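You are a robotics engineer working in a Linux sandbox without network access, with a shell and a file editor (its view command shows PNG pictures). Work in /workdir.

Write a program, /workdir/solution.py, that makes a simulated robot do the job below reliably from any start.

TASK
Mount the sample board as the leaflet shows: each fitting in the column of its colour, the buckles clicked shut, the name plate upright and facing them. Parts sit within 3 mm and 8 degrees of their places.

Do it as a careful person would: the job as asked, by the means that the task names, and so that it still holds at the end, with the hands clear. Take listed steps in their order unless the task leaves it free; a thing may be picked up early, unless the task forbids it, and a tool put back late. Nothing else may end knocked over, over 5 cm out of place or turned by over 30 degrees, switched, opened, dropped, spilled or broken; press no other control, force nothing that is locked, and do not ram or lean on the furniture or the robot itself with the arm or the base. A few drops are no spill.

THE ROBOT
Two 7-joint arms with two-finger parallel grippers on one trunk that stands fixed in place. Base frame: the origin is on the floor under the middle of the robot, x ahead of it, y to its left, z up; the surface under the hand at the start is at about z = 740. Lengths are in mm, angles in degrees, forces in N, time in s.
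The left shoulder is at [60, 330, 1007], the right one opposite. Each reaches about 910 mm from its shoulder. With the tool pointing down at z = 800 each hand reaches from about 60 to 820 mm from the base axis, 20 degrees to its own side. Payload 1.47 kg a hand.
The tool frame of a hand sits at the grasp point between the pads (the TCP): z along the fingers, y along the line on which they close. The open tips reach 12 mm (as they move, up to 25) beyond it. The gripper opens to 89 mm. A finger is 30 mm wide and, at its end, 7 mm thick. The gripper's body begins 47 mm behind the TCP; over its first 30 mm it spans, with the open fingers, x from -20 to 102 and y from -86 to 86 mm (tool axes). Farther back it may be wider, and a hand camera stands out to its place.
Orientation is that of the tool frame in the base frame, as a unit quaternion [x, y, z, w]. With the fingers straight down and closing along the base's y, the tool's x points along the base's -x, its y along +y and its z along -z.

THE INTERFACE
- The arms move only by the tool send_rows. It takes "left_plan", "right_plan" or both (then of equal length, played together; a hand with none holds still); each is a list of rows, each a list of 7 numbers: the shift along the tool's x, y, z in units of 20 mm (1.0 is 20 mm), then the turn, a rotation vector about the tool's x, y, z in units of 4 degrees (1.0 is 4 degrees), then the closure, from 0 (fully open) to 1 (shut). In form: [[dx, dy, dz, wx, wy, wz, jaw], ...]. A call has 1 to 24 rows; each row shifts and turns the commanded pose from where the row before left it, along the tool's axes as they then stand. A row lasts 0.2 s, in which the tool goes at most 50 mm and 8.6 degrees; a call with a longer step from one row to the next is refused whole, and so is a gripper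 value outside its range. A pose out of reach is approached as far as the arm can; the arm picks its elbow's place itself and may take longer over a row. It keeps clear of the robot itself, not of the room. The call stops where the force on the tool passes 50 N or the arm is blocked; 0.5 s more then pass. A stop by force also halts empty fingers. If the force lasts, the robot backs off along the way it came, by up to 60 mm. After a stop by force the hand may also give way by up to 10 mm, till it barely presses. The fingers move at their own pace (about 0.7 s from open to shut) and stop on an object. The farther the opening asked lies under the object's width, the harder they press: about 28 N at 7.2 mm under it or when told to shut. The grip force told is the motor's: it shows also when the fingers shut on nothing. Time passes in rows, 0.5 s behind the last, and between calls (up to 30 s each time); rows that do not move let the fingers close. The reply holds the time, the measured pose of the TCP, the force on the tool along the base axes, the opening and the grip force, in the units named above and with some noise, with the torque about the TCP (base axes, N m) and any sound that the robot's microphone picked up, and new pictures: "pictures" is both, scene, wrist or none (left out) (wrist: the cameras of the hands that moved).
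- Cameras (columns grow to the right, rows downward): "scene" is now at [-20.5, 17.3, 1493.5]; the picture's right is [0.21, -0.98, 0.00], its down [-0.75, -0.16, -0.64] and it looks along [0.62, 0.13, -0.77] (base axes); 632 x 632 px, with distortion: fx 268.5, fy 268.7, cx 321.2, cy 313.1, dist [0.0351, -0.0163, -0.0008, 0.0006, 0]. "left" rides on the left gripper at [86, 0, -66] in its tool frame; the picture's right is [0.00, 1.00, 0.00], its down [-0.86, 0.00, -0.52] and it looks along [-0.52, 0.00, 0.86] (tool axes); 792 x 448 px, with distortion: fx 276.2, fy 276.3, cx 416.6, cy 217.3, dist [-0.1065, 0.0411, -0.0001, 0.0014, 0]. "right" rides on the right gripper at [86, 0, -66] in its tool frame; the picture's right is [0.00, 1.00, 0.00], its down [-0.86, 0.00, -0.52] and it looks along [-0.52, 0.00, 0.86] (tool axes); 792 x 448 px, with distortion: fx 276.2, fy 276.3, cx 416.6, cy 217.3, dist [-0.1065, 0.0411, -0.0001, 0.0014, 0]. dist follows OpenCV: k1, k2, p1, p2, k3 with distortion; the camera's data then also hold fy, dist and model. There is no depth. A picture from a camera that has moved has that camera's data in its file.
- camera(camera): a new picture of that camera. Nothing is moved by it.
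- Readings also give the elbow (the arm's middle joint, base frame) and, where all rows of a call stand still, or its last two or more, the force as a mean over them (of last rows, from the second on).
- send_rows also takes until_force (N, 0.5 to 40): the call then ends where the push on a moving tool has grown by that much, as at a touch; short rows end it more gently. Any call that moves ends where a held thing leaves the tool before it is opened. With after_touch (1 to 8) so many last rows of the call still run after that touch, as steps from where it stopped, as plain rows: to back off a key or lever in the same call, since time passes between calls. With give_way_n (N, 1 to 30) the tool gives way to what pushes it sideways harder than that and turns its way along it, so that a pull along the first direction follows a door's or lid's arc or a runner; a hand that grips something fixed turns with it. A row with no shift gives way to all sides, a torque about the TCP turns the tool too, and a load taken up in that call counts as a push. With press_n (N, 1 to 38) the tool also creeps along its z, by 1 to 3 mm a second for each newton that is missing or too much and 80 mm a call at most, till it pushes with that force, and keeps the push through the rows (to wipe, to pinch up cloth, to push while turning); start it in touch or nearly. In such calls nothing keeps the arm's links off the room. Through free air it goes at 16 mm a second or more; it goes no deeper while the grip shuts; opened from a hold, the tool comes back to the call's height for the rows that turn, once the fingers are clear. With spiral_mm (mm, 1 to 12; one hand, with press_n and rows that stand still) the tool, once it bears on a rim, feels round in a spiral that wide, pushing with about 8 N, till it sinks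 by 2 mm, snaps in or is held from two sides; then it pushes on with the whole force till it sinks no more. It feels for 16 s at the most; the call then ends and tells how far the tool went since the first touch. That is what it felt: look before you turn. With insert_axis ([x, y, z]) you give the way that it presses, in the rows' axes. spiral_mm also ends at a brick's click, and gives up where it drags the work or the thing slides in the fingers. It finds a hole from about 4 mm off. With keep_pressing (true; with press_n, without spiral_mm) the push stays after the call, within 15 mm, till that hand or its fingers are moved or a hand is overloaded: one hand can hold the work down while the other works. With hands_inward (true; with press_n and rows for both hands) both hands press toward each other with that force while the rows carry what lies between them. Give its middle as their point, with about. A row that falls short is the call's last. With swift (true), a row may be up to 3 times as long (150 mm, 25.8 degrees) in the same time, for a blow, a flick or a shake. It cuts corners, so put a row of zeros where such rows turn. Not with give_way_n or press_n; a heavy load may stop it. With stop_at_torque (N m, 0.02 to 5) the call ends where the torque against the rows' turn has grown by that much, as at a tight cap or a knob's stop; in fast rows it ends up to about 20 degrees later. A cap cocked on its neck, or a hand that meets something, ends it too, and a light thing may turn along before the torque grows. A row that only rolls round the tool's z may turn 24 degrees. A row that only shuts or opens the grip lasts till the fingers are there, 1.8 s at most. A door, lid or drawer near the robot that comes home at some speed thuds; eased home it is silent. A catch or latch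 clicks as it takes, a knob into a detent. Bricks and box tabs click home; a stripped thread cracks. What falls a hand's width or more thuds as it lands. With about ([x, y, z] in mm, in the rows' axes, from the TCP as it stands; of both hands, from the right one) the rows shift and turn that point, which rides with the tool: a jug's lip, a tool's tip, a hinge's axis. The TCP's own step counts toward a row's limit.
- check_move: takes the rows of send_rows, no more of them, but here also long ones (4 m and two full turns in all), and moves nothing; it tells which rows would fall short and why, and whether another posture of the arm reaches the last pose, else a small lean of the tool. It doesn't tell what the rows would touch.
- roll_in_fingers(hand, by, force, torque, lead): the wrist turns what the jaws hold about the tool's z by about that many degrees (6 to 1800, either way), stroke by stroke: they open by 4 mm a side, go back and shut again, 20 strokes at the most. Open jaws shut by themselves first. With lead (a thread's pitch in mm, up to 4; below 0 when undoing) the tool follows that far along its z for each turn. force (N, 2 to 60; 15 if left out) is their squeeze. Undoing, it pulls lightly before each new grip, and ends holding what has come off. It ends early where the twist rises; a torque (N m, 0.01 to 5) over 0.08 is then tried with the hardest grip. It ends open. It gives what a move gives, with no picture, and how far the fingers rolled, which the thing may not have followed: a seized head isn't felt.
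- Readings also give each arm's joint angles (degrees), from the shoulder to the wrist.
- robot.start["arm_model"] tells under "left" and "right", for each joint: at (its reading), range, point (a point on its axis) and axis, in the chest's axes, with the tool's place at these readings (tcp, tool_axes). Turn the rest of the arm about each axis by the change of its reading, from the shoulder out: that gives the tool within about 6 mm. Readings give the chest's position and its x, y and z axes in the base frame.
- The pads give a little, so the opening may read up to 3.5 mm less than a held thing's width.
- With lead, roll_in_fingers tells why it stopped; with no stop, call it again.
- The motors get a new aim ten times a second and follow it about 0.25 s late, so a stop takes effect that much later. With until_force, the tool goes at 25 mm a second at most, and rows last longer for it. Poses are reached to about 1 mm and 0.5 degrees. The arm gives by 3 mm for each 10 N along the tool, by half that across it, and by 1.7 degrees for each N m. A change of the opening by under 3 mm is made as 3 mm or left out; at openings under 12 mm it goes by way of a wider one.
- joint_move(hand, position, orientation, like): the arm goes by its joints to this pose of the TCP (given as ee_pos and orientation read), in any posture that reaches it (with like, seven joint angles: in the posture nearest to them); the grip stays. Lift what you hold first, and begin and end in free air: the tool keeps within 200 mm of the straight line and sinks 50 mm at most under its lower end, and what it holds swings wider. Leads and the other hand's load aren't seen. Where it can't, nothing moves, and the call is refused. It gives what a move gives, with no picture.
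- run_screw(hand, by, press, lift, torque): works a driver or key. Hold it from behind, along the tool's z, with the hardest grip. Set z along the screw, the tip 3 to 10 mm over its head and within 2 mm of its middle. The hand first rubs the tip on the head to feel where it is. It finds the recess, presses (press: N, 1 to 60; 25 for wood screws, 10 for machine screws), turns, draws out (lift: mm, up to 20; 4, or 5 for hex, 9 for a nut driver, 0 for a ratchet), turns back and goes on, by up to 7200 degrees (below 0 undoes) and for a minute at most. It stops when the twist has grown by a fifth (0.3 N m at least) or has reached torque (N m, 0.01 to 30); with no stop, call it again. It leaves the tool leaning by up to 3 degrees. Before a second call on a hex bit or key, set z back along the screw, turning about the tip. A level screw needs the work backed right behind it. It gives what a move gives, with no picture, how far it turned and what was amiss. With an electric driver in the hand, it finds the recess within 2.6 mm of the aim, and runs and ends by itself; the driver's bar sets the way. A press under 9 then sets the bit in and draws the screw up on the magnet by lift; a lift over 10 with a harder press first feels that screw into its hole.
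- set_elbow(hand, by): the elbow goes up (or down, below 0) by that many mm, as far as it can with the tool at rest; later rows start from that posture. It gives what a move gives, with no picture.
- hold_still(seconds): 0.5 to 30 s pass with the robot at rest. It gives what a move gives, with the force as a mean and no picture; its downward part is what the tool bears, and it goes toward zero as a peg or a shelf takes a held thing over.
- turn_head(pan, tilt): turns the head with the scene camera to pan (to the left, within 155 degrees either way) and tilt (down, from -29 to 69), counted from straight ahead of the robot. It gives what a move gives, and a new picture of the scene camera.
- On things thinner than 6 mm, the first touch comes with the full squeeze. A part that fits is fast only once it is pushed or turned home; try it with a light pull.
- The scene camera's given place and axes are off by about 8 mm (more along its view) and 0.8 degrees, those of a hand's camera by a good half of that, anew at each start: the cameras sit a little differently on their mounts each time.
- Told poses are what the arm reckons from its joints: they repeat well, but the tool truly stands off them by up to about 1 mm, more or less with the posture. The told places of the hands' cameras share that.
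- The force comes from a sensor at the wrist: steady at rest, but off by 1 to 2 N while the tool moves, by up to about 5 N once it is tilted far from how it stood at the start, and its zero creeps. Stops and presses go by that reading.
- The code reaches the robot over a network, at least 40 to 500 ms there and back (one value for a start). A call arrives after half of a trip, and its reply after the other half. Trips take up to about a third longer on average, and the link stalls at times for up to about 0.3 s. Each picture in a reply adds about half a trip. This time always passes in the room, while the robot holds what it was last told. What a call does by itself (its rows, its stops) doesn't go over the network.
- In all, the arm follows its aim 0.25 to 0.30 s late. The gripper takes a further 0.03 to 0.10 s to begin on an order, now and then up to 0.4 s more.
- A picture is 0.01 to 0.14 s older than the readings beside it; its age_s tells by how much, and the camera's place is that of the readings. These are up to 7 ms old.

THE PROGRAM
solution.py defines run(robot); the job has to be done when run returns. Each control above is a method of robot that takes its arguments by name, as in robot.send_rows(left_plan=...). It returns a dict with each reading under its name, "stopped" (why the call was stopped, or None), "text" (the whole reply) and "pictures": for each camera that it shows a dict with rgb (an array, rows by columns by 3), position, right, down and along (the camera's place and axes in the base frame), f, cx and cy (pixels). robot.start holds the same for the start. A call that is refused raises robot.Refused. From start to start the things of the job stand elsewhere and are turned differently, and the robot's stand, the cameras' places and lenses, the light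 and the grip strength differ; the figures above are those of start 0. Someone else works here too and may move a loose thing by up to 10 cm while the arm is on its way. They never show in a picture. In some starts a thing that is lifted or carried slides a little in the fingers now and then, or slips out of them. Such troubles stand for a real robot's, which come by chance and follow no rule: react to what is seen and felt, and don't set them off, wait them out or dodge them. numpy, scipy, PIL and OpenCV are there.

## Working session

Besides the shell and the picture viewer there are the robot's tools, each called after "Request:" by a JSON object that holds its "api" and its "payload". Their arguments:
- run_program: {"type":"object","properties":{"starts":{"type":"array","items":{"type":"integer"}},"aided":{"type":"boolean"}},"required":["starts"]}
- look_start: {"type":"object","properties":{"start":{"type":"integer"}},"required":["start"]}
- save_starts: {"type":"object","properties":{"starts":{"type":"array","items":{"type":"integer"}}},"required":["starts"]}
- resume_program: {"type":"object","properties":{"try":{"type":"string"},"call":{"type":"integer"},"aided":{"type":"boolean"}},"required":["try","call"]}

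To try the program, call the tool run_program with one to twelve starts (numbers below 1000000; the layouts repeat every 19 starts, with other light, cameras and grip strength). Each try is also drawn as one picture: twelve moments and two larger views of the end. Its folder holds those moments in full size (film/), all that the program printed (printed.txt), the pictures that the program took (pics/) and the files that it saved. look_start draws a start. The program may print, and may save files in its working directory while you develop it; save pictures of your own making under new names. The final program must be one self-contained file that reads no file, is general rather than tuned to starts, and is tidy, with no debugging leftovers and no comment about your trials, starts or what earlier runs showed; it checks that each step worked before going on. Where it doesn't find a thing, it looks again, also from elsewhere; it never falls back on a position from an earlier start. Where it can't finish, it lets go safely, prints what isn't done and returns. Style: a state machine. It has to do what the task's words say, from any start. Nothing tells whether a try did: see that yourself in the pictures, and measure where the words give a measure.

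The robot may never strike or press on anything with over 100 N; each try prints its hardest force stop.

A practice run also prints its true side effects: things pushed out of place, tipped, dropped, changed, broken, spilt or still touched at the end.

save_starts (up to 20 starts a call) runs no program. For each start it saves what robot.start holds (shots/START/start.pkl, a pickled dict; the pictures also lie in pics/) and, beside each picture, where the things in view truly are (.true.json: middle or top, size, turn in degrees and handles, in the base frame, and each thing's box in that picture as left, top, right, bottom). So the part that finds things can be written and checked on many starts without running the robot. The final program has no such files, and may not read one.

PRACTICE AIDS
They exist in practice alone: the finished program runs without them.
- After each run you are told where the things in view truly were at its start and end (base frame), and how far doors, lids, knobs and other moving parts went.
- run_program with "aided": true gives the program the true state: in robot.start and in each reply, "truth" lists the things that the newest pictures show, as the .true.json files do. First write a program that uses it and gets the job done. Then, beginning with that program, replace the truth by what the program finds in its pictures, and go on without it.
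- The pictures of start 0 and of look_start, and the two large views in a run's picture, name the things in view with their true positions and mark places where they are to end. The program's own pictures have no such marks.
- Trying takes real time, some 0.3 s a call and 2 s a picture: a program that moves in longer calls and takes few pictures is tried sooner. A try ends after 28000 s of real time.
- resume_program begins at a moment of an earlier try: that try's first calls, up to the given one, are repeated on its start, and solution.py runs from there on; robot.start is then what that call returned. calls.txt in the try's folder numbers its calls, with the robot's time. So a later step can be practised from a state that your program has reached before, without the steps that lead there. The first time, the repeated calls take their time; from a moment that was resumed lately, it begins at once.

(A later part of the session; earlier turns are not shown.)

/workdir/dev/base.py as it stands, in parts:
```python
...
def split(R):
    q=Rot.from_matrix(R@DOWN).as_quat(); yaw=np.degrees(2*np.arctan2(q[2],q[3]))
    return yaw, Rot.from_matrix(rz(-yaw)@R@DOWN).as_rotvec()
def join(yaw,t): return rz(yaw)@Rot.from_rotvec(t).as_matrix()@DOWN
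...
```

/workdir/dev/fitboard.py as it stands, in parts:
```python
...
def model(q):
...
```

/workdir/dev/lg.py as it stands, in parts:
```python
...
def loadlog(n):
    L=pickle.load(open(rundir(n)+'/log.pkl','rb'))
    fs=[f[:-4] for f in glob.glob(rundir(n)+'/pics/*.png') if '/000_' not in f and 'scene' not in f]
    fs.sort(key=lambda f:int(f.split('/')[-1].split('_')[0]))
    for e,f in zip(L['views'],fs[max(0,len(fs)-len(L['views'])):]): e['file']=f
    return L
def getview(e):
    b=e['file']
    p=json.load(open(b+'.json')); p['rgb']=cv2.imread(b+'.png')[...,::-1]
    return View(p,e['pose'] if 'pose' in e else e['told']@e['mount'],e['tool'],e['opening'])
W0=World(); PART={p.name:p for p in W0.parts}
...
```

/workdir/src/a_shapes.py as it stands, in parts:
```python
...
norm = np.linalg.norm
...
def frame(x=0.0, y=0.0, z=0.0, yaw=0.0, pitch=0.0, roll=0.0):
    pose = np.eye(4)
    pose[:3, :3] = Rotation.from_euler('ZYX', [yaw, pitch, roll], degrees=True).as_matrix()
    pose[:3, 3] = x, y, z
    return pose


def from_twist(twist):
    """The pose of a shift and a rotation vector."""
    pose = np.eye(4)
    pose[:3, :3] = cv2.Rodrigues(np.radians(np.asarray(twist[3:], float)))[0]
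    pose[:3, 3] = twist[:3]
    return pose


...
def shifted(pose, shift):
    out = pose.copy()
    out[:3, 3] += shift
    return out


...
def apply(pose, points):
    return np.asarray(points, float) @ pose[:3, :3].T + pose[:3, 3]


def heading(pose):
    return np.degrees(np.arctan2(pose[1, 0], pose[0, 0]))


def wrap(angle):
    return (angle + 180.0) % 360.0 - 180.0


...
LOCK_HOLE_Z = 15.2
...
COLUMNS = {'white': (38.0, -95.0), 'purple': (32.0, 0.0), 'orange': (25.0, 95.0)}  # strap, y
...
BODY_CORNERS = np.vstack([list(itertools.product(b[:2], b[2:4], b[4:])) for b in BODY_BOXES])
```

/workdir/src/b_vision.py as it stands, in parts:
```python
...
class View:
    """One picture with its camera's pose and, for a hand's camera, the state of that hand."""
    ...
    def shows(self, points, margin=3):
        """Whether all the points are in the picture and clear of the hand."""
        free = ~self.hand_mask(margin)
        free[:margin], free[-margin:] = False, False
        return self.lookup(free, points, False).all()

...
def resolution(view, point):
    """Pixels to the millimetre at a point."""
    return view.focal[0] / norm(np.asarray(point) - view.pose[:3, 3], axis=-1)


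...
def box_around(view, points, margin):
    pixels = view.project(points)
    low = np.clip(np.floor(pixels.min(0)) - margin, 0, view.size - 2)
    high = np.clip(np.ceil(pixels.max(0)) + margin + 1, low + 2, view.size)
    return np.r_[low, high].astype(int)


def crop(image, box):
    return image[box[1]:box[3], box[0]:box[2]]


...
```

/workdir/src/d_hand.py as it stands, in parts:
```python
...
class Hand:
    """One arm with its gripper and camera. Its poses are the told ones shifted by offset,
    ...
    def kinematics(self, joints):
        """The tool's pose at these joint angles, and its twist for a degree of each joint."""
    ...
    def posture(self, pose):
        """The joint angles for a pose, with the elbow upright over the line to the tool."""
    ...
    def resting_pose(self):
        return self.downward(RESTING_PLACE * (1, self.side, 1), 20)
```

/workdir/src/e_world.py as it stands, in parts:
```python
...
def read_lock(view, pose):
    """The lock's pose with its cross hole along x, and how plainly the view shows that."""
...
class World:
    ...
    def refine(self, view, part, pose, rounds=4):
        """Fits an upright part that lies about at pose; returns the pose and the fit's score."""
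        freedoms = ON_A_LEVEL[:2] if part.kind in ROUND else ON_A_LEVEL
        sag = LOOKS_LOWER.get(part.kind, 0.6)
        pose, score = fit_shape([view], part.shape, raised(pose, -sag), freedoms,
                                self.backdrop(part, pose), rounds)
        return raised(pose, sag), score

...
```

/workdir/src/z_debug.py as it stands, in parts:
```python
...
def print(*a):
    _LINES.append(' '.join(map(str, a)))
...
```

View /workdir/v/a.png

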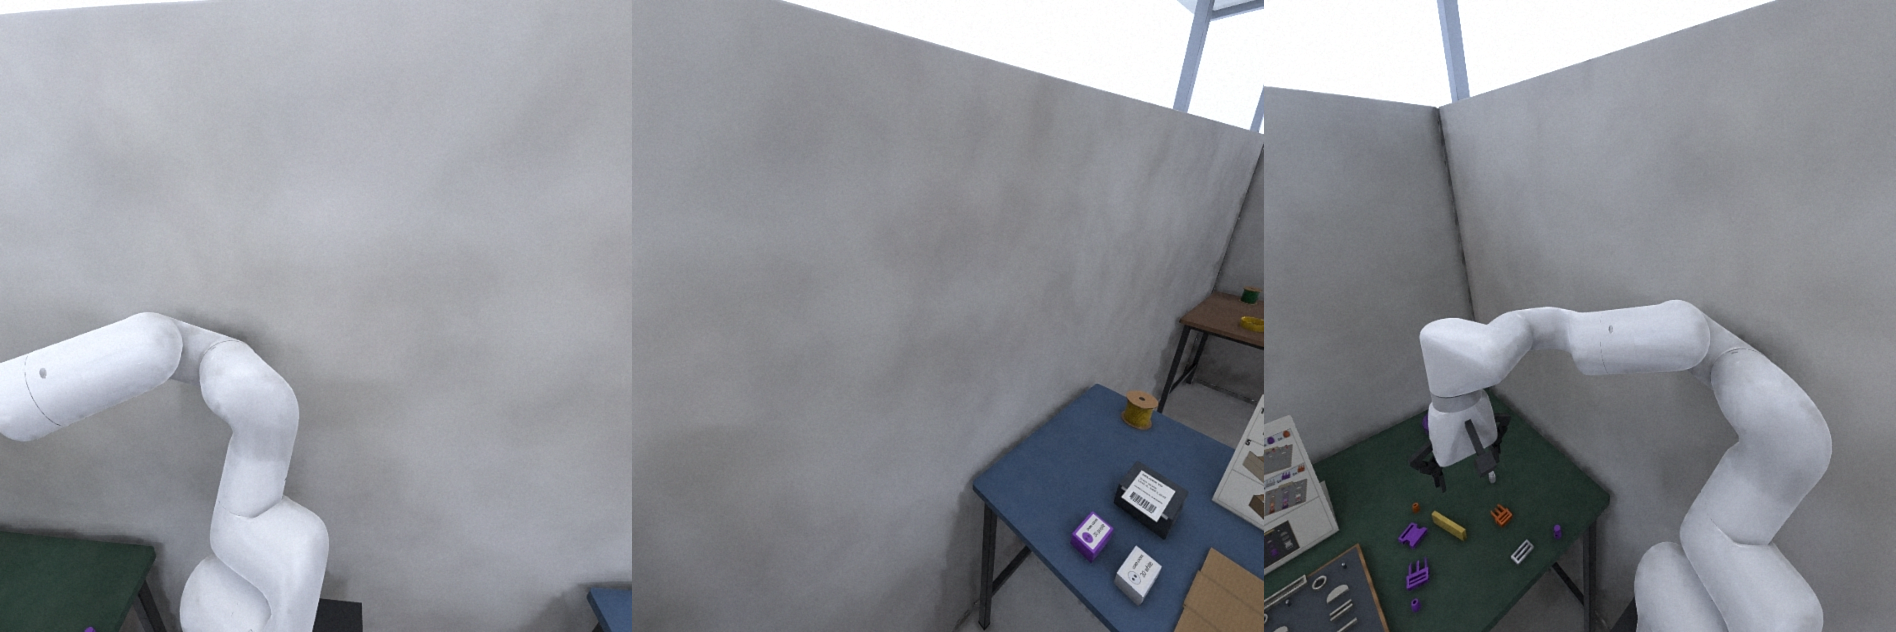

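```bash
cd /workdir && cat > dev/elbow.py <<'E'
exec(open('dev/lg.py').read())
import os
class R: pass
def mk(s):
    r=R(); r.start=pickle.load(open(f'shots/{s}/start.pkl','rb')); return Hand(r,'right',dict(r.start)),r.start
def links(h,joints):
    pose,out=frame(*h.chest),[]
    for point,axis,angle in zip(np.array(h.model['point']),np.array(h.model['axis']),np.asarray(joints)-h.model['at']):
        out.append((apply(pose,point),pose[:3,:3]@axis))
        turn=from_twist(np.r_[0,0,0,axis/norm(axis)*angle]); pose=pose@shifted(turn,point-apply(turn,point))
    return out
def outer(h,j,t=100,r=45):
    p,a=links(h,j)[3]; return min((p+s*t*a)[1]-r for s in (SIGN,))
if __name__=='__main__':
    h,st=mk(216)
    for j in ([85.3,-23.5,-50.5,115.4,-18.2,80.5,-139.6],[66.2,-27.4,-41.1,123.4,-15.1,78.1,-143.0],[60.1,-26.0,-37.3,124.1,-12.7,77.3,-145.5],[-13,-43,-2,156,-2,68,-158]):
        L=links(h,j); print(L[3][0],L[3][1],L[4][0],L[4][1])
    SIGN=-1 if L[3][1][1]>0 else 1
    for s in sorted(map(int,os.listdir('shots'))):
        h,st=mk(s); j0=np.array(st['right_joint angles']); rest=h.posture(h.resting_pose()); up=h.posture(h.tool)
        f=lambda a,b:min(outer(h,j) for j in np.linspace(a,b,15))
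        if f(j0,rest)<-530: print(s,s%19,j0[:4],'start',round(outer(h,j0)),'direct',round(f(j0,rest)),'via upright',round(f(j0,up)),round(f(up,rest)))
E
python dev/elbow.py
```

```text
[  93.53 -419.24 1288.79] [-0.58  0.76  0.31] [ 375.9  -211.11 1305.17] [ 0.75  0.64 -0.16]
[  51.57 -435.17 1285.12] [-0.45  0.84  0.3 ] [ 360.91 -269.01 1289.13] [ 0.83  0.52 -0.2 ]
[  42.5  -424.67 1288.44] [-0.42  0.87  0.27] [ 358.8  -272.13 1287.58] [ 0.85  0.48 -0.22]
[ -97.49 -295.52 1256.89] [0.25 0.97 0.02] [ 237.48 -380.34 1194.3 ] [ 0.89 -0.22 -0.39]
1 1 [ 74.6 -34.5 -61.7 126.1] start -610 direct -610 via upright -610 -475
2 2 [ 86.1 -21.4 -51.1 113.7] start -530 direct -564 via upright -530 -486
3 3 [ 89.3 -45.4 -55.5 124.4] start -622 direct -630 via upright -622 -485
5 5 [ 67.7 -39.1 -54.4 126.1] start -621 direct -621 via upright -621 -473
9 9 [ 76.8 -26.3 -44.2 116.9] start -554 direct -569 via upright -554 -487
10 10 [ 60.1 -24.3 -21.8 119.6] start -527 direct -539 via upright -527 -500
15 15 [ 73.4 -31.4 -61.5 123. ] start -599 direct -600 via upright -599 -475
16 16 [ 78.8 -34.4 -44.  117.5] start -584 direct -591 via upright -584 -490
17 17 [ 84.9 -25.  -50.5 117.7] start -547 direct -571 via upright -547 -486
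18 18 [ 81.3 -30.2 -46.8 117.9] start -569 direct -582 via upright -569 -488
200 10 [ 75.7 -10.9 -55.8 120.3] start -504 direct -543 via upright -504 -479
202 12 [ 85.8 -22.7 -51.1 115.7] start -537 direct -566 via upright -537 -486
204 14 [ 81.5 -18.9 -57.1 123. ] start -535 direct -562 via upright -535 -481
205 15 [ 77.9 -36.2 -43.8 119.6] start -592 direct -597 via upright -592 -490
206 16 [ 80.6 -30.6 -45.5 115.1] start -569 direct -582 via upright -569 -488
207 17 [ 75.7 -17.1 -58.3 121.2] start -536 direct -558 via upright -536 -478
208 18 [ 86.1 -21.2 -50.9 112.8] start -529 direct -563 via upright -529 -486
209 0 [ 86.4 -20.7 -51.3 113.2] start -527 direct -562 via upright -527 -486
210 1 [ 59.3 -45.5 -40.5 128.7] start -626 direct -626 via upright -626 -474
212 3 [103.  -33.8 -84.8 103.7] start -597 direct -618 via upright -597 -476
213 4 [ 63.6 -30.9 -50.  120.9] start -589 direct -589 via upright -589 -475
216 7 [ 85.3 -23.5 -50.5 115.4] start -540 direct -568 via upright -540 -486
218 9 [ 76.5 -35.3 -42.8 118.5] start -589 direct -593 via upright -589 -490
219 10 [ 82.2 -25.4 -50.3 123.2] start -553 direct -572 via upright -553 -487
222 13 [ 88.1 -45.1 -53.4 120.1] start -620 direct -628 via upright -620 -484
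223 14 [ 75.  -14.1 -43.7 118.2] start -501 direct -541 via upright -501 -485
224 15 [ 77.9 -36.2 -43.9 120. ] start -592 direct -597 via upright -592 -490
225 16 [ 76.8 -37.2 -44.  122.8] start -597 direct -600 via upright -597 -491
226 17 [ 79.4 -33.  -48.  126.2] start -583 direct -591 via upright -583 -488
227 18 [-55.8  39.6  89.8 101.9] start -564 direct -564 via upright -564 -475
231 3 [ 76.9 -37.6 -44.6 124.6] start -599 direct -602 via upright -599 -491
232 4 [ 72.  -47.8 -39.  124.7] start -630 direct -630 via upright -630 -491
238 10 [ 61.4 -22.  -22.5 118.8] start -517 direct -535 via upright -517 -498
```

```bash
cd /workdir && cat > dev/wall.py <<'E'
exec(open('dev/elbow.py').read().split("if __name__")[0]); SIGN=-1
h,st=mk(216)
for d in sys.argv[1:]:
    L=pickle.load(open(d+'/log.pkl','rb')); by=L['views'][-1]['board'][1,3]; wall=by-685; prev=None; out=[]; tools=[]
    for n,(k,kw,r) in L['calls'].items():
        j=np.array(r['right_joint angles'])
        if prev is not None and n>3 and norm(j-prev)>2:
            js=np.linspace(prev,j,6)[1:]
            out.append((round(min(outer(h,q) for q in js)-wall),n,j[:4].round().tolist()))
            ys=[]
            for q in js:
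                T=h.kinematics(q)[0]; Ls=links(h,q)
                ys.append(min(apply(T,np.vstack([BODY_CORNERS,[(0,90,-30),(0,-90,-30)]]))[:,1].min(),Ls[5][0][1]-110))
            tools.append((round(min(ys)-wall),n))
        prev=j
    print(d,round(by),'elbow',sorted(out)[:2],'hand',sorted(tools)[:2])
E
python dev/wall.py runs/022* runs/019* runs/018_start6 runs/017_start6 runs/016_start6
```

```text
runs/022_start202 70 elbow [(90, 44, [-11.0, 56.0, 2.0, 35.0]), (99, 191, [43.0, -27.0, -0.0, 146.0])] hand [(59, 44), (63, 42)]
runs/022_start208 70 elbow [(94, 44, [-10.0, 55.0, 0.0, 38.0]), (104, 42, [-11.0, 32.0, -0.0, 76.0])] hand [(68, 44), (70, 42)]
runs/022_start209 71 elbow [(97, 42, [-10.0, 44.0, 0.0, 57.0]), (111, 44, [0.0, -5.0, 2.0, 125.0])] hand [(64, 38), (65, 40)]
runs/022_start216 120 elbow [(4, 9, [-13.0, -44.0, -2.0, 156.0]), (70, 44, [-6.0, 35.0, 1.0, 71.0])] hand [(61, 42), (63, 44)]
runs/022_start224 -29 elbow [(152, 42, [-20.0, 55.0, 1.0, 37.0]), (170, 44, [-10.0, -4.0, 2.0, 124.0])] hand [(62, 42), (73, 40)]
runs/022_start226 70 elbow [(96, 42, [-11.0, 42.0, 1.0, 59.0]), (110, 44, [5.0, 27.0, 1.0, 84.0])] hand [(66, 42), (79, 40)]
runs/019_start10 20 elbow [(121, 42, [-16.0, 54.0, 2.0, 38.0]), (136, 44, [-9.0, -11.0, 1.0, 132.0])] hand [(64, 42), (71, 40)]
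runs/019_start13 -80 elbow [(190, 68, [-22.0, 67.0, 0.0, 44.0]), (190, 70, [-22.0, 64.0, 0.0, 38.0])] hand [(82, 42), (88, 71)]
runs/019_start16 20 elbow [(131, 42, [-15.0, 42.0, 1.0, 59.0]), (133, 44, [-17.0, 27.0, 1.0, 84.0])] hand [(49, 66), (55, 68)]
runs/019_start8 70 elbow [(85, 192, [34.0, -35.0, -2.0, 169.0]), (88, 186, [33.0, -35.0, -1.0, 170.0])] hand [(62, 42), (71, 40)]
runs/018_start6 121 elbow [(60, 403, [18.0, -33.0, 1.0, 169.0]), (60, 409, [18.0, -33.0, 1.0, 169.0])] hand [(72, 309), (72, 365)]
runs/017_start6 121 elbow [(74, 273, [-13.0, -44.0, -2.0, 156.0]), (74, 303, [-13.0, -43.0, -2.0, 156.0])] hand [(72, 273), (72, 303)]
runs/016_start6 120 elbow [(81, 143, [16.0, -19.0, 0.0, 158.0]), (82, 137, [15.0, -18.0, 0.0, 158.0])] hand [(72, 230), (75, 95)]
```

```bash
cd /workdir && grep -n "confirm white barrel lock (inf" -B8 -A3 runs/022_start202/log.txt | cut -c1-170; grep -n "confirm orange barrel lock (inf" -B5 -A32 runs/022_start202/log.txt | cut -c1-220; grep -n REFUSED -B4 -A3 runs/022_start208/log.txt | cut -c1-170;  grep -n "slid \|  down" runs/022_start208/log.txt
```

```text
49-    grasped 16.1 16 [ 0.11 -0.16 -0.    0.    0.    0.  ] [ 0.11 -0.32 -0.2   0.22  0.07  0.17] [-0.2  0.1  0.3]
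50-[97-100] t=187 cpu=0.0 grasp white barrel lock right J=[22, -17, 0, 173, 0, 24, -14]
51-    board [-0.21  0.2   0.38 -0.    0.02  0.25] 0.737
52-[100-105] t=195 cpu=0.1 carry white barrel lock right J=[36, 31, -1, 102, 0, 47, -145]
53-    seated (0, 0) [ 0.11  0.38 -0.16 -0.01  0.14  0.03] [-0.6 -0.1  2.7] 16.1
54-[105-109] t=201 cpu=0.0 seat white barrel lock right J=[35, 30, 0, 102, 0, 48, -146]
55-    board [ 0.06  0.18  0.34 -0.   -0.01  0.23] 0.78
56-    track white barrel lock [0.13 0.26 0.   0.   0.   0.  ] 0.906 0.9
57:    confirm white barrel lock (inf, inf) 0.0
58-[109-111] t=203 cpu=0.1 verify white barrel lock right J=[35, 28, 0, 102, 0, 51, -145]
59-    pinned white barrel lock [528.71  -0.05 764.  ] 0.899 132.613 [529.69  -2.51 755.22  -0.77   0.22  -0.78]
60-[111-119] t=214 cpu=3.0 search white barrel lock right J=[33, 30, 0, 93, 0, 56, 33]
80-[143-148] t=262 cpu=0.1 carry orange barrel lock right J=[46, 59, 3, 54, -3, 68, -130]
81-    seated (0, 0) [ 0.04  0.12 -0.62  0.04 -0.24 -0.05] [-0.3 -0.1  2.3] 16.1
82-[148-152] t=267 cpu=0.0 seat orange barrel lock right J=[46, 58, 3, 54, -3, 68, -131]
83-    board [ 0.36  0.1  -0.07  0.07  0.    0.24] 0.773
84-    track orange barrel lock [-0.46 -0.01  0.    0.    0.    0.  ] 0.763 0.969
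85:    confirm orange barrel lock (inf, inf) 0.0
86-[152-154] t=269 cpu=0.1 verify orange barrel lock right J=[46, 57, 3, 52, -3, 71, -131]
87-    pinned orange barrel lock [523.82 182.89 764.  ] 0.791 375.651 [528.49 187.39 784.95 -23.93 171.57   5.66]
88-    pinned orange barrel lock [523.18 191.57 764.  ] 0.734 378.543 [528.91 187.38 755.35   0.96   0.16 -13.81]
89-[154-214] t=381 cpu=5.6 search orange barrel lock right J=[-8, 55, 0, 37, -1, 88, -165]
90-    pinned orange barrel lock [524.34 183.11 764.  ] 0.782 379.229 [ 529.13  187.58  784.94   29.83 -177.31    0.88]
91-[214-221] t=394 cpu=2.3 search orange barrel lock right J=[48, 63, -3, 37, 3, 80, 6]
92-[221-222] t=401 cpu=1.0 approach orange barrel lock right J=[50, 35, -2, 100, 134, 13, -140]
93-    plan RELAY [610.03 190.   754.82] cost 33.747 gripyaw 240 pitch 55 open 28.016 facing 0.0 [ 529.13  187.58  784.94   29.83 -177.31    0.88]
94-    grasped 16.1 16.016 [-0.17  0.1  -0.   -0.   -0.    0.  ] [-0.18  0.14  0.82 -0.25  0.01 -0.06] [-0.2 -0.2 -0.7]
95-[222-225] t=406 cpu=0.0 grasp orange barrel lock right J=[53, 41, -5, 99, 140, 18, -146]
96-    REFUSED
97-    SHORT 228 time_s: 412.8
98-left_ee_pos: [310.2, 399.6, 949.7]
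99-left_orientation: [-0.305, 0.952, 0.002, 0.0]
100-left_contact_force: [0.5, -0.1, -0.1]
101-left_moment: [0.01, 0.08, 0.0]
102-left_width: 88.7
103-left_grip_force: 0.0
104-left_joint angles: [-13.4, -43.2, -1.8, 155.8, -1.5, 67.4, -158.7]
105-left_elbow: [-98.0, 293.9, 1256
106-[225-238] t=425 cpu=0.1 carry orange barrel lock right J=[35, 58, 4, 69, 41, 38, 96]
107-[238-241] t=430 cpu=0.0 set_down orange barrel lock right J=[35, 56, 4, 70, 41, 39, 98]
108-    pinned orange barrel lock [610.26 207.71 748.  ] 0.954 528.586 [609.78 222.02 748.8   72.7   66.44 -62.76]
109-[241-249] t=447 cpu=3.0 search orange barrel lock right J=[42, 64, -2, 35, 2, 80, 102]
110-[249-250] t=453 cpu=1.0 approach orange barrel lock right J=[37, 55, 1, 63, 39, 46, 103]
111-    plan RELAY [624.53 205.   746.42] cost 7.406 gripyaw 90 pitch -35 open 27.899 facing 0.0 [609.78 222.02 748.8   72.7   66.44 -62.76]
112-    grasped 15.5 15.899 [-0.11 -0.    0.    0.    0.   -0.  ] [-0.03  0.18 -0.07 -0.03  0.18  0.03] [-0.3 -0.2  0.1]
113-[250-253] t=458 cpu=0.0 grasp orange barrel lock right J=[37, 63, 3, 62, 40, 41, 99]
114-[253-259] t=467 cpu=0.1 carry orange barrel lock right J=[54, 60, -3, 71, -78, 40, 115]
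115-[259-262] t=471 cpu=0.0 set_down orange barrel lock right J=[54, 58, -3, 73, -78, 40, 113]
116-    pinned orange barrel lock [624.1  206.52 748.  ] 0.955 452.251 [625.27 208.11 739.41   1.63  -0.14 -10.51]
117-[262-270] t=489 cpu=2.5 search orange barrel lock right J=[43, 64, -4, 37, 4, 80, 100]
59-[101-105] t=202 cpu=1.1 approach purple barrel lock right J=[7, 65, -3, 37, 12, 73, 112]
60-    plan RELAY [535.  25. 756.] cost 23.794 gripyaw 345 pitch -10 open 28.0 facing 0.6 [ 786.19 -214.    740.      0.      0.     86.92]
61-    grasped 15.9 16 [-0.25  0.08  0.    0.   -0.    0.  ] [-0.28 -0.09  0.77 -0.05  0.05 -0.13] [-0.2 -0.1  0.5]
62-[105-108] t=207 cpu=0.0 grasp purple barrel lock right J=[8, 70, -3, 40, 13, 66, 110]
63:    REFUSED
64-[108-114] t=221 cpu=0.0 carry purple barrel lock right J=[6, 39, 39, 102, -43, 48, -98]
65-[114-117] t=225 cpu=0.0 set_down purple barrel lock right J=[5, 37, 40, 102, -42, 50, -100]
66-    track purple barrel lock [-0.44  0.2   0.    0.    0.    0.  ] 0.908 0.944
274:    down [ 0.07  0.03 -0.4  -0.04  0.03  0.09] [-0.4  0.1  0.3]
275:    slid 0 2.029 [-2.03  0.29 -0.02 -0.04  0.03  0.2 ] [-0.4  0.  -0.1]
291:    down [0.29 0.38 0.27 0.21 0.15 0.07] [-0.6  0.   0. ]
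292:    slid 0 21.406 [-21.41   0.43   0.26   0.21   0.15   0.07] [-0.5  0.  -0.1]
293:    down [-0.2  -0.12  0.17  0.21  0.15 -0.04] [-0.5  0.1  0. ]
294:    slid 1.5 20.102 [-20.1   -0.17   0.46   0.21   0.15  -0.04] [-0.4  0.1 -0.2]
295:    down [-0.32 -0.52  0.27  0.21  0.15 -0.04] [-0.3  0.   0. ]
296:    slid -1.5 2.316 [-2.32 -0.17  0.86  0.1   0.15  0.07] [-0.5  0.1 -0.4]
312:    down [ 0.39 -0.02  0.21  0.02 -0.   -0.13] [0.1 0.1 0.4]
313:    slid 0 2.711 [-2.71  0.31  0.51  0.02 -0.   -0.25] [0.1 0.  0.2]
```

```bash
cd /workdir && cat > dev/locks.py <<'E'
exec(open('dev/lg.py').read())
note=lambda *a:None
import os
def start_truth(s):
    T={}
    for c in ('scene','left','right'):
        for t in json.load(open(f'shots/{s}/pics/000_{c}.true.json'))['things']: T[t['name']]=t
    return T
D=[]
for run in sys.argv[1:]:
    L=loadlog(run); T=start_truth(int(run.split('.')[1]))
    for e in L['views']:
        if e['call']<38 or e['call']>200: continue
        v=None
        for c in COLUMNS:
            n=c+' barrel lock'; P,m=e['parts'][n]
            if P is None or n not in T or norm(P[:2,3]-T[n]['centre'][:2])>3: continue
            v=v or getview(e)
            if resolution(v,P[:3,3])<0.7 or not v.shows(apply(P,PART[n].shape.points)): continue
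            W0.board=e['board']; P2,sc=W0.refine(v,PART[n],P,4)
            if sc<0.85: continue
            box=box_around(v,apply(P2,PART[n].shape.points),14); v2=View.__new__(View); v2.__dict__.update(v.__dict__); v2.rgb=crop(v.rgb,box).copy(); v2.centre=v.centre-box[:2]; v2.size=box[2:]-box[:2]; v2._classes=None
            D.append((run,e['call'],e['state'],c,v2.__dict__,P2,T[n]['yaw']+90))
pickle.dump(D,open('dev/locks.pkl','wb')); print(len(D))
E
python dev/locks.py 19.13 19.10 19.8 19.16 22.202 22.208 22.209 22.216 22.224 22.226
cat > dev/tlock.py <<'E'
exec(open('dev/lg.py').read())
def mkv(d): v=View.__new__(View); v.__dict__.update(d); return v
D=[(r,c,s,col,mkv(d),P,y) for r,c,s,col,d,P,y in pickle.load(open('dev/locks.pkl','rb'))]
def geo(v,P,y):
    s=v.pose[:3,3]-apply(P,(0,0,LOCK_HOLE_Z)); return wrap(2*(y-np.degrees(np.arctan2(s[1],s[0]))))/2, norm(s[:2])/norm(s), resolution(v,P[:3,3])
if __name__=='__main__':
    R=[]
    for r,c,s,col,v,P,y in D:
        Q,pl=read_lock(v,P)
        if pl>0.1: R.append((*geo(v,P,y),pl,wrap(2*(heading(Q)-y))/2,col,r,c))
    R.sort()
    for x in R: print(' '.join(f'{a:.2f}' if not isinstance(a,(str,int)) else str(a) for a in x),end=' | ')
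E
python dev/tlock.py
```

```text
123
-72.03 0.86 0.96 0.18 11.72 orange 22.202 136 | -63.24 0.74 1.08 0.18 4.25 white 22.209 66 | -62.20 0.84 0.92 0.18 7.58 purple 19.13 89 | -60.69 0.49 1.51 0.18 3.29 orange 19.8 151 | -54.33 0.84 0.81 0.18 0.02 orange 22.209 63 | -53.80 0.86 0.92 0.18 0.84 white 22.226 62 | -50.19 0.80 0.92 0.18 -2.10 white 22.224 65 | -49.90 0.71 0.71 0.15 0.92 white 22.208 51 | -44.29 0.72 0.70 0.15 1.28 white 22.216 47 | -38.97 0.51 0.86 0.44 -0.35 purple 22.224 45 | -26.90 0.87 0.75 0.60 0.57 orange 22.209 103 | -26.36 0.62 1.62 0.60 -0.53 white 22.208 74 | -25.93 0.54 1.40 0.60 -0.31 white 22.208 80 | -24.98 0.79 0.90 0.60 1.37 white 22.209 63 | -22.70 0.75 1.01 0.60 4.81 white 19.13 86 | -19.32 0.71 0.73 0.52 2.52 purple 19.10 45 | -15.52 0.56 1.27 0.60 1.15 white 19.16 104 | -14.17 0.53 0.86 0.45 -1.09 purple 19.16 50 | -13.81 0.50 1.44 0.60 2.84 orange 22.216 166 | -7.08 0.57 1.29 0.60 1.54 white 19.10 102 | -6.26 0.48 1.42 0.60 2.23 white 19.13 89 | -6.19 0.56 0.84 0.47 -1.71 white 22.216 49 | -5.26 0.51 1.46 0.60 -0.11 orange 22.202 140 | -4.84 0.51 1.46 0.60 0.44 white 22.202 97 | -4.71 0.47 1.37 0.60 1.42 orange 22.202 119 | -4.67 0.78 1.10 0.60 -0.09 purple 22.202 76 | -3.83 0.48 1.42 0.60 0.39 orange 19.13 125 | -3.25 0.77 1.07 0.60 0.87 orange 19.13 89 | -2.88 0.50 1.38 0.60 2.53 orange 19.10 142 | -2.65 0.49 1.40 0.60 -1.06 white 22.224 93 | -2.58 0.50 1.40 0.60 -1.88 orange 22.208 139 | -2.51 0.47 1.52 0.60 0.40 purple 19.8 117 | -2.41 0.51 1.48 0.60 0.25 orange 22.209 143 | -2.14 0.51 1.48 0.60 0.31 purple 22.209 125 | -1.70 0.47 1.45 0.60 0.69 purple 19.16 125 | -1.60 0.56 1.31 0.60 0.25 orange 19.8 147 | -1.39 0.48 1.48 0.60 3.68 white 19.10 105 | -1.32 0.49 1.40 0.60 0.97 purple 22.224 114 | -0.99 0.48 1.42 0.60 -0.40 purple 19.13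 107 | -0.73 0.46 1.53 0.60 0.15 orange 22.226 126 | -0.47 0.47 1.43 0.60 -0.55 purple 22.216 108 | -0.20 0.85 0.81 0.60 -0.50 purple 22.208 87 | 0.08 0.49 1.40 0.60 0.94 orange 22.224 132 | 0.68 0.41 1.34 0.55 0.92 white 22.208 87 | 0.77 0.47 1.45 0.60 2.81 white 19.16 107 | 0.82 0.48 1.49 0.60 -0.87 purple 19.10 123 | 0.85 0.48 1.37 0.60 3.28 white 22.209 106 | 1.85 0.49 1.40 0.60 1.01 white 22.224 90 | 2.30 0.56 1.26 0.60 1.34 purple 22.216 105 | 2.37 0.51 1.47 0.60 0.80 purple 22.202 122 | 2.41 0.47 1.45 0.60 1.35 orange 19.16 143 | 2.55 0.47 1.53 0.60 0.58 purple 22.226 107 | 2.61 0.47 1.43 0.60 0.55 white 22.216 87 | 2.97 0.47 1.51 0.60 0.21 white 19.8 87 | 3.36 0.47 1.53 0.60 2.11 white 22.226 83 | 4.69 0.55 1.33 0.60 0.23 purple 22.226 104 | 5.51 0.55 1.20 0.60 0.69 white 22.209 103 | 5.82 0.89 0.74 0.60 -3.78 purple 22.202 119 | 9.46 0.70 0.72 0.51 -3.22 white 22.224 45 | 10.67 0.57 0.83 0.47 -0.50 orange 22.208 47 | 13.42 0.87 0.89 0.60 0.21 orange 22.226 62 | 15.09 0.61 0.82 0.50 1.45 orange 22.202 51 | 16.30 0.45 0.89 0.40 0.30 white 19.13 47 | 18.53 0.58 1.47 0.60 -2.14 purple 22.208 105 | 20.07 0.82 0.92 0.60 -1.56 purple 19.10 65 | 22.35 0.85 0.97 0.60 0.36 orange 19.16 121 | 28.12 0.72 1.13 0.60 2.31 orange 22.226 104 | 28.36 0.70 0.73 0.51 0.27 orange 19.16 96 | 31.07 0.48 1.40 0.60 0.00 purple 22.224 111 | 35.70 0.56 1.31 0.60 -2.51 white 19.8 84 | 36.55 0.73 1.04 0.60 0.13 white 22.208 84 | 36.95 0.69 0.73 0.51 0.39 orange 22.216 47 | 38.16 0.72 1.19 0.60 -1.12 white 22.216 65 | 48.85 0.42 1.53 0.18 -3.05 orange 22.202 76 | 50.09 0.71 0.71 0.15 -0.83 orange 19.13 39 | 54.72 0.71 0.75 0.16 -1.44 orange 19.8 47 | 55.30 0.69 0.77 0.16 0.67 white 22.226 39 | 58.11 0.46 0.88 0.12 -8.06 white 22.224 47 | 61.00 0.55 0.82 0.13 -1.97 white 22.209 41 | 61.46 0.74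 0.71 0.16 -5.61 purple 22.202 49 | 65.57 0.76 1.15 0.18 -5.78 purple 22.226 83 | 73.06 0.84 1.04 0.18 -11.34 purple 19.10 119 | 
```

```bash
cd /workdir && cat > /tmp/t.py <<'E'
exec(open('dev/lg.py').read())
for run,ns in (('22.208',range(108,114)),('22.202',range(225,238))):
    L=loadlog(run)
    for n in ns:
        if n not in L['calls']: print(n,'refused'); continue
        k,kw,r=L['calls'][n]; print(n,k,len(kw.get('right_plan',[])),np.round(kw.get('like',[])),np.round(kw.get('position',[])),(r['stopped'] or '')[:50],r['right_ee_pos'],np.round(r['right_joint angles']),r['right_elbow'],r['time_s'])
E
python /tmp/t.py; sed -n '108,110p' runs/022_start208/calls.txt; sed -n '225,229p' runs/022_start202/calls.txt
```

```text
108 send_rows 1 [] []  [786.0, -212.9, 778.1] [  8.  70.  -3.  40.  13.  66. 110.] [350.9, -294.1, 1060.0] 207.1
109 send_rows 3 [] []  [784.1, -212.9, 844.3] [  7.  65.  -3.  37.  12.  74. 112.] [346.0, -295.2, 1082.0] 209.1
110 refused
111 send_rows 24 [] []  [613.1, -49.6, 845.3] [ 14.  44.  24.  76. -25.  72. -38.] [286.8, -253.9, 1183.9] 214.6
112 send_rows 11 [] []  [535.1, 24.5, 845.9] [   4.   34.   42.  101.  -40.   52. -101.] [255.0, -282.2, 1226.0] 218.2
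113 send_rows 1 [] []  [534.8, 24.8, 821.0] [   5.   37.   40.  102.  -42.   50. -100.] [263.9, -279.1, 1217.1] 219.2
225 send_rows 1 [] []  [521.8, 174.9, 794.0] [  53.   41.   -5.   99.  140.   18. -146.] [204.0, -149.8, 1195.1] 406.4
226 send_rows 2 [] []  [521.4, 174.4, 845.0] [  51.   35.   -2.  100.  132.   13. -138.] [193.9, -169.0, 1219.1] 407.4
227 refused
228 send_rows 24 [] []  [573.4, 176.7, 845.0] [ 52.  77. -46.  18.  43.  89.  67.] [272.0, -123.3, 1034.9] 412.8
229 send_rows 7 [] []  [589.9, 187.9, 848.8] [ 57.  60. -36.  58.  56.  65.  76.] [233.9, -116.1, 1119.1] 414.9
230 send_rows 2 [] []  [602.3, 181.8, 801.2] [ 55.  65. -33.  55.  57.  62.  74.] [248.0, -116.0, 1093.0] 416.2
231 send_rows 1 [] []  [602.5, 181.7, 801.6] [ 55.  65. -33.  55.  57.  62.  74.] [248.0, -116.0, 1093.0] 417.0
232 send_rows 1 [] []  [602.5, 181.7, 801.5] [ 55.  65. -33.  55.  57.  62.  74.] [248.0, -116.0, 1093.0] 417.9
233 send_rows 1 [] []  [602.5, 181.7, 801.5] [ 55.  65. -33.  55.  57.  62.  74.] [248.0, -116.0, 1093.0] 418.7
234 joint_move 0 [39. 60.  0. 58. 24. 52. 84.] [602. 182. 802.]  [602.3, 181.8, 800.9] [39. 60. -0. 58. 25. 52. 84.] [278.0, -155.0, 1109.9] 420.2
235 send_rows 2 [] []  [602.7, 181.2, 845.0] [39. 56. -1. 57. 24. 56. 86.] [273.0, -159.8, 1126.9] 421.3
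236 joint_move 0 [ 37.  51.  -0.  70.  41.  44. 100.] [610. 181. 845.]  [610.4, 182.0, 845.7] [ 36.  51.   2.  70.  39.  43. 101.] [272.1, -176.1, 1149.0] 422.5
237 send_rows 2 [] []  [610.3, 181.0, 795.8] [35. 56.  4. 69. 41. 40. 98.] [281.2, -171.1, 1127.0] 423.7
108 207.1 s send_rows
109 209.1 s send_rows
110 214.6 s send_rows
225 406.4 s send_rows
226 407.4 s send_rows
227 412.8 s send_rows
228 414.9 s send_rows
229 416.2 s send_rows
```

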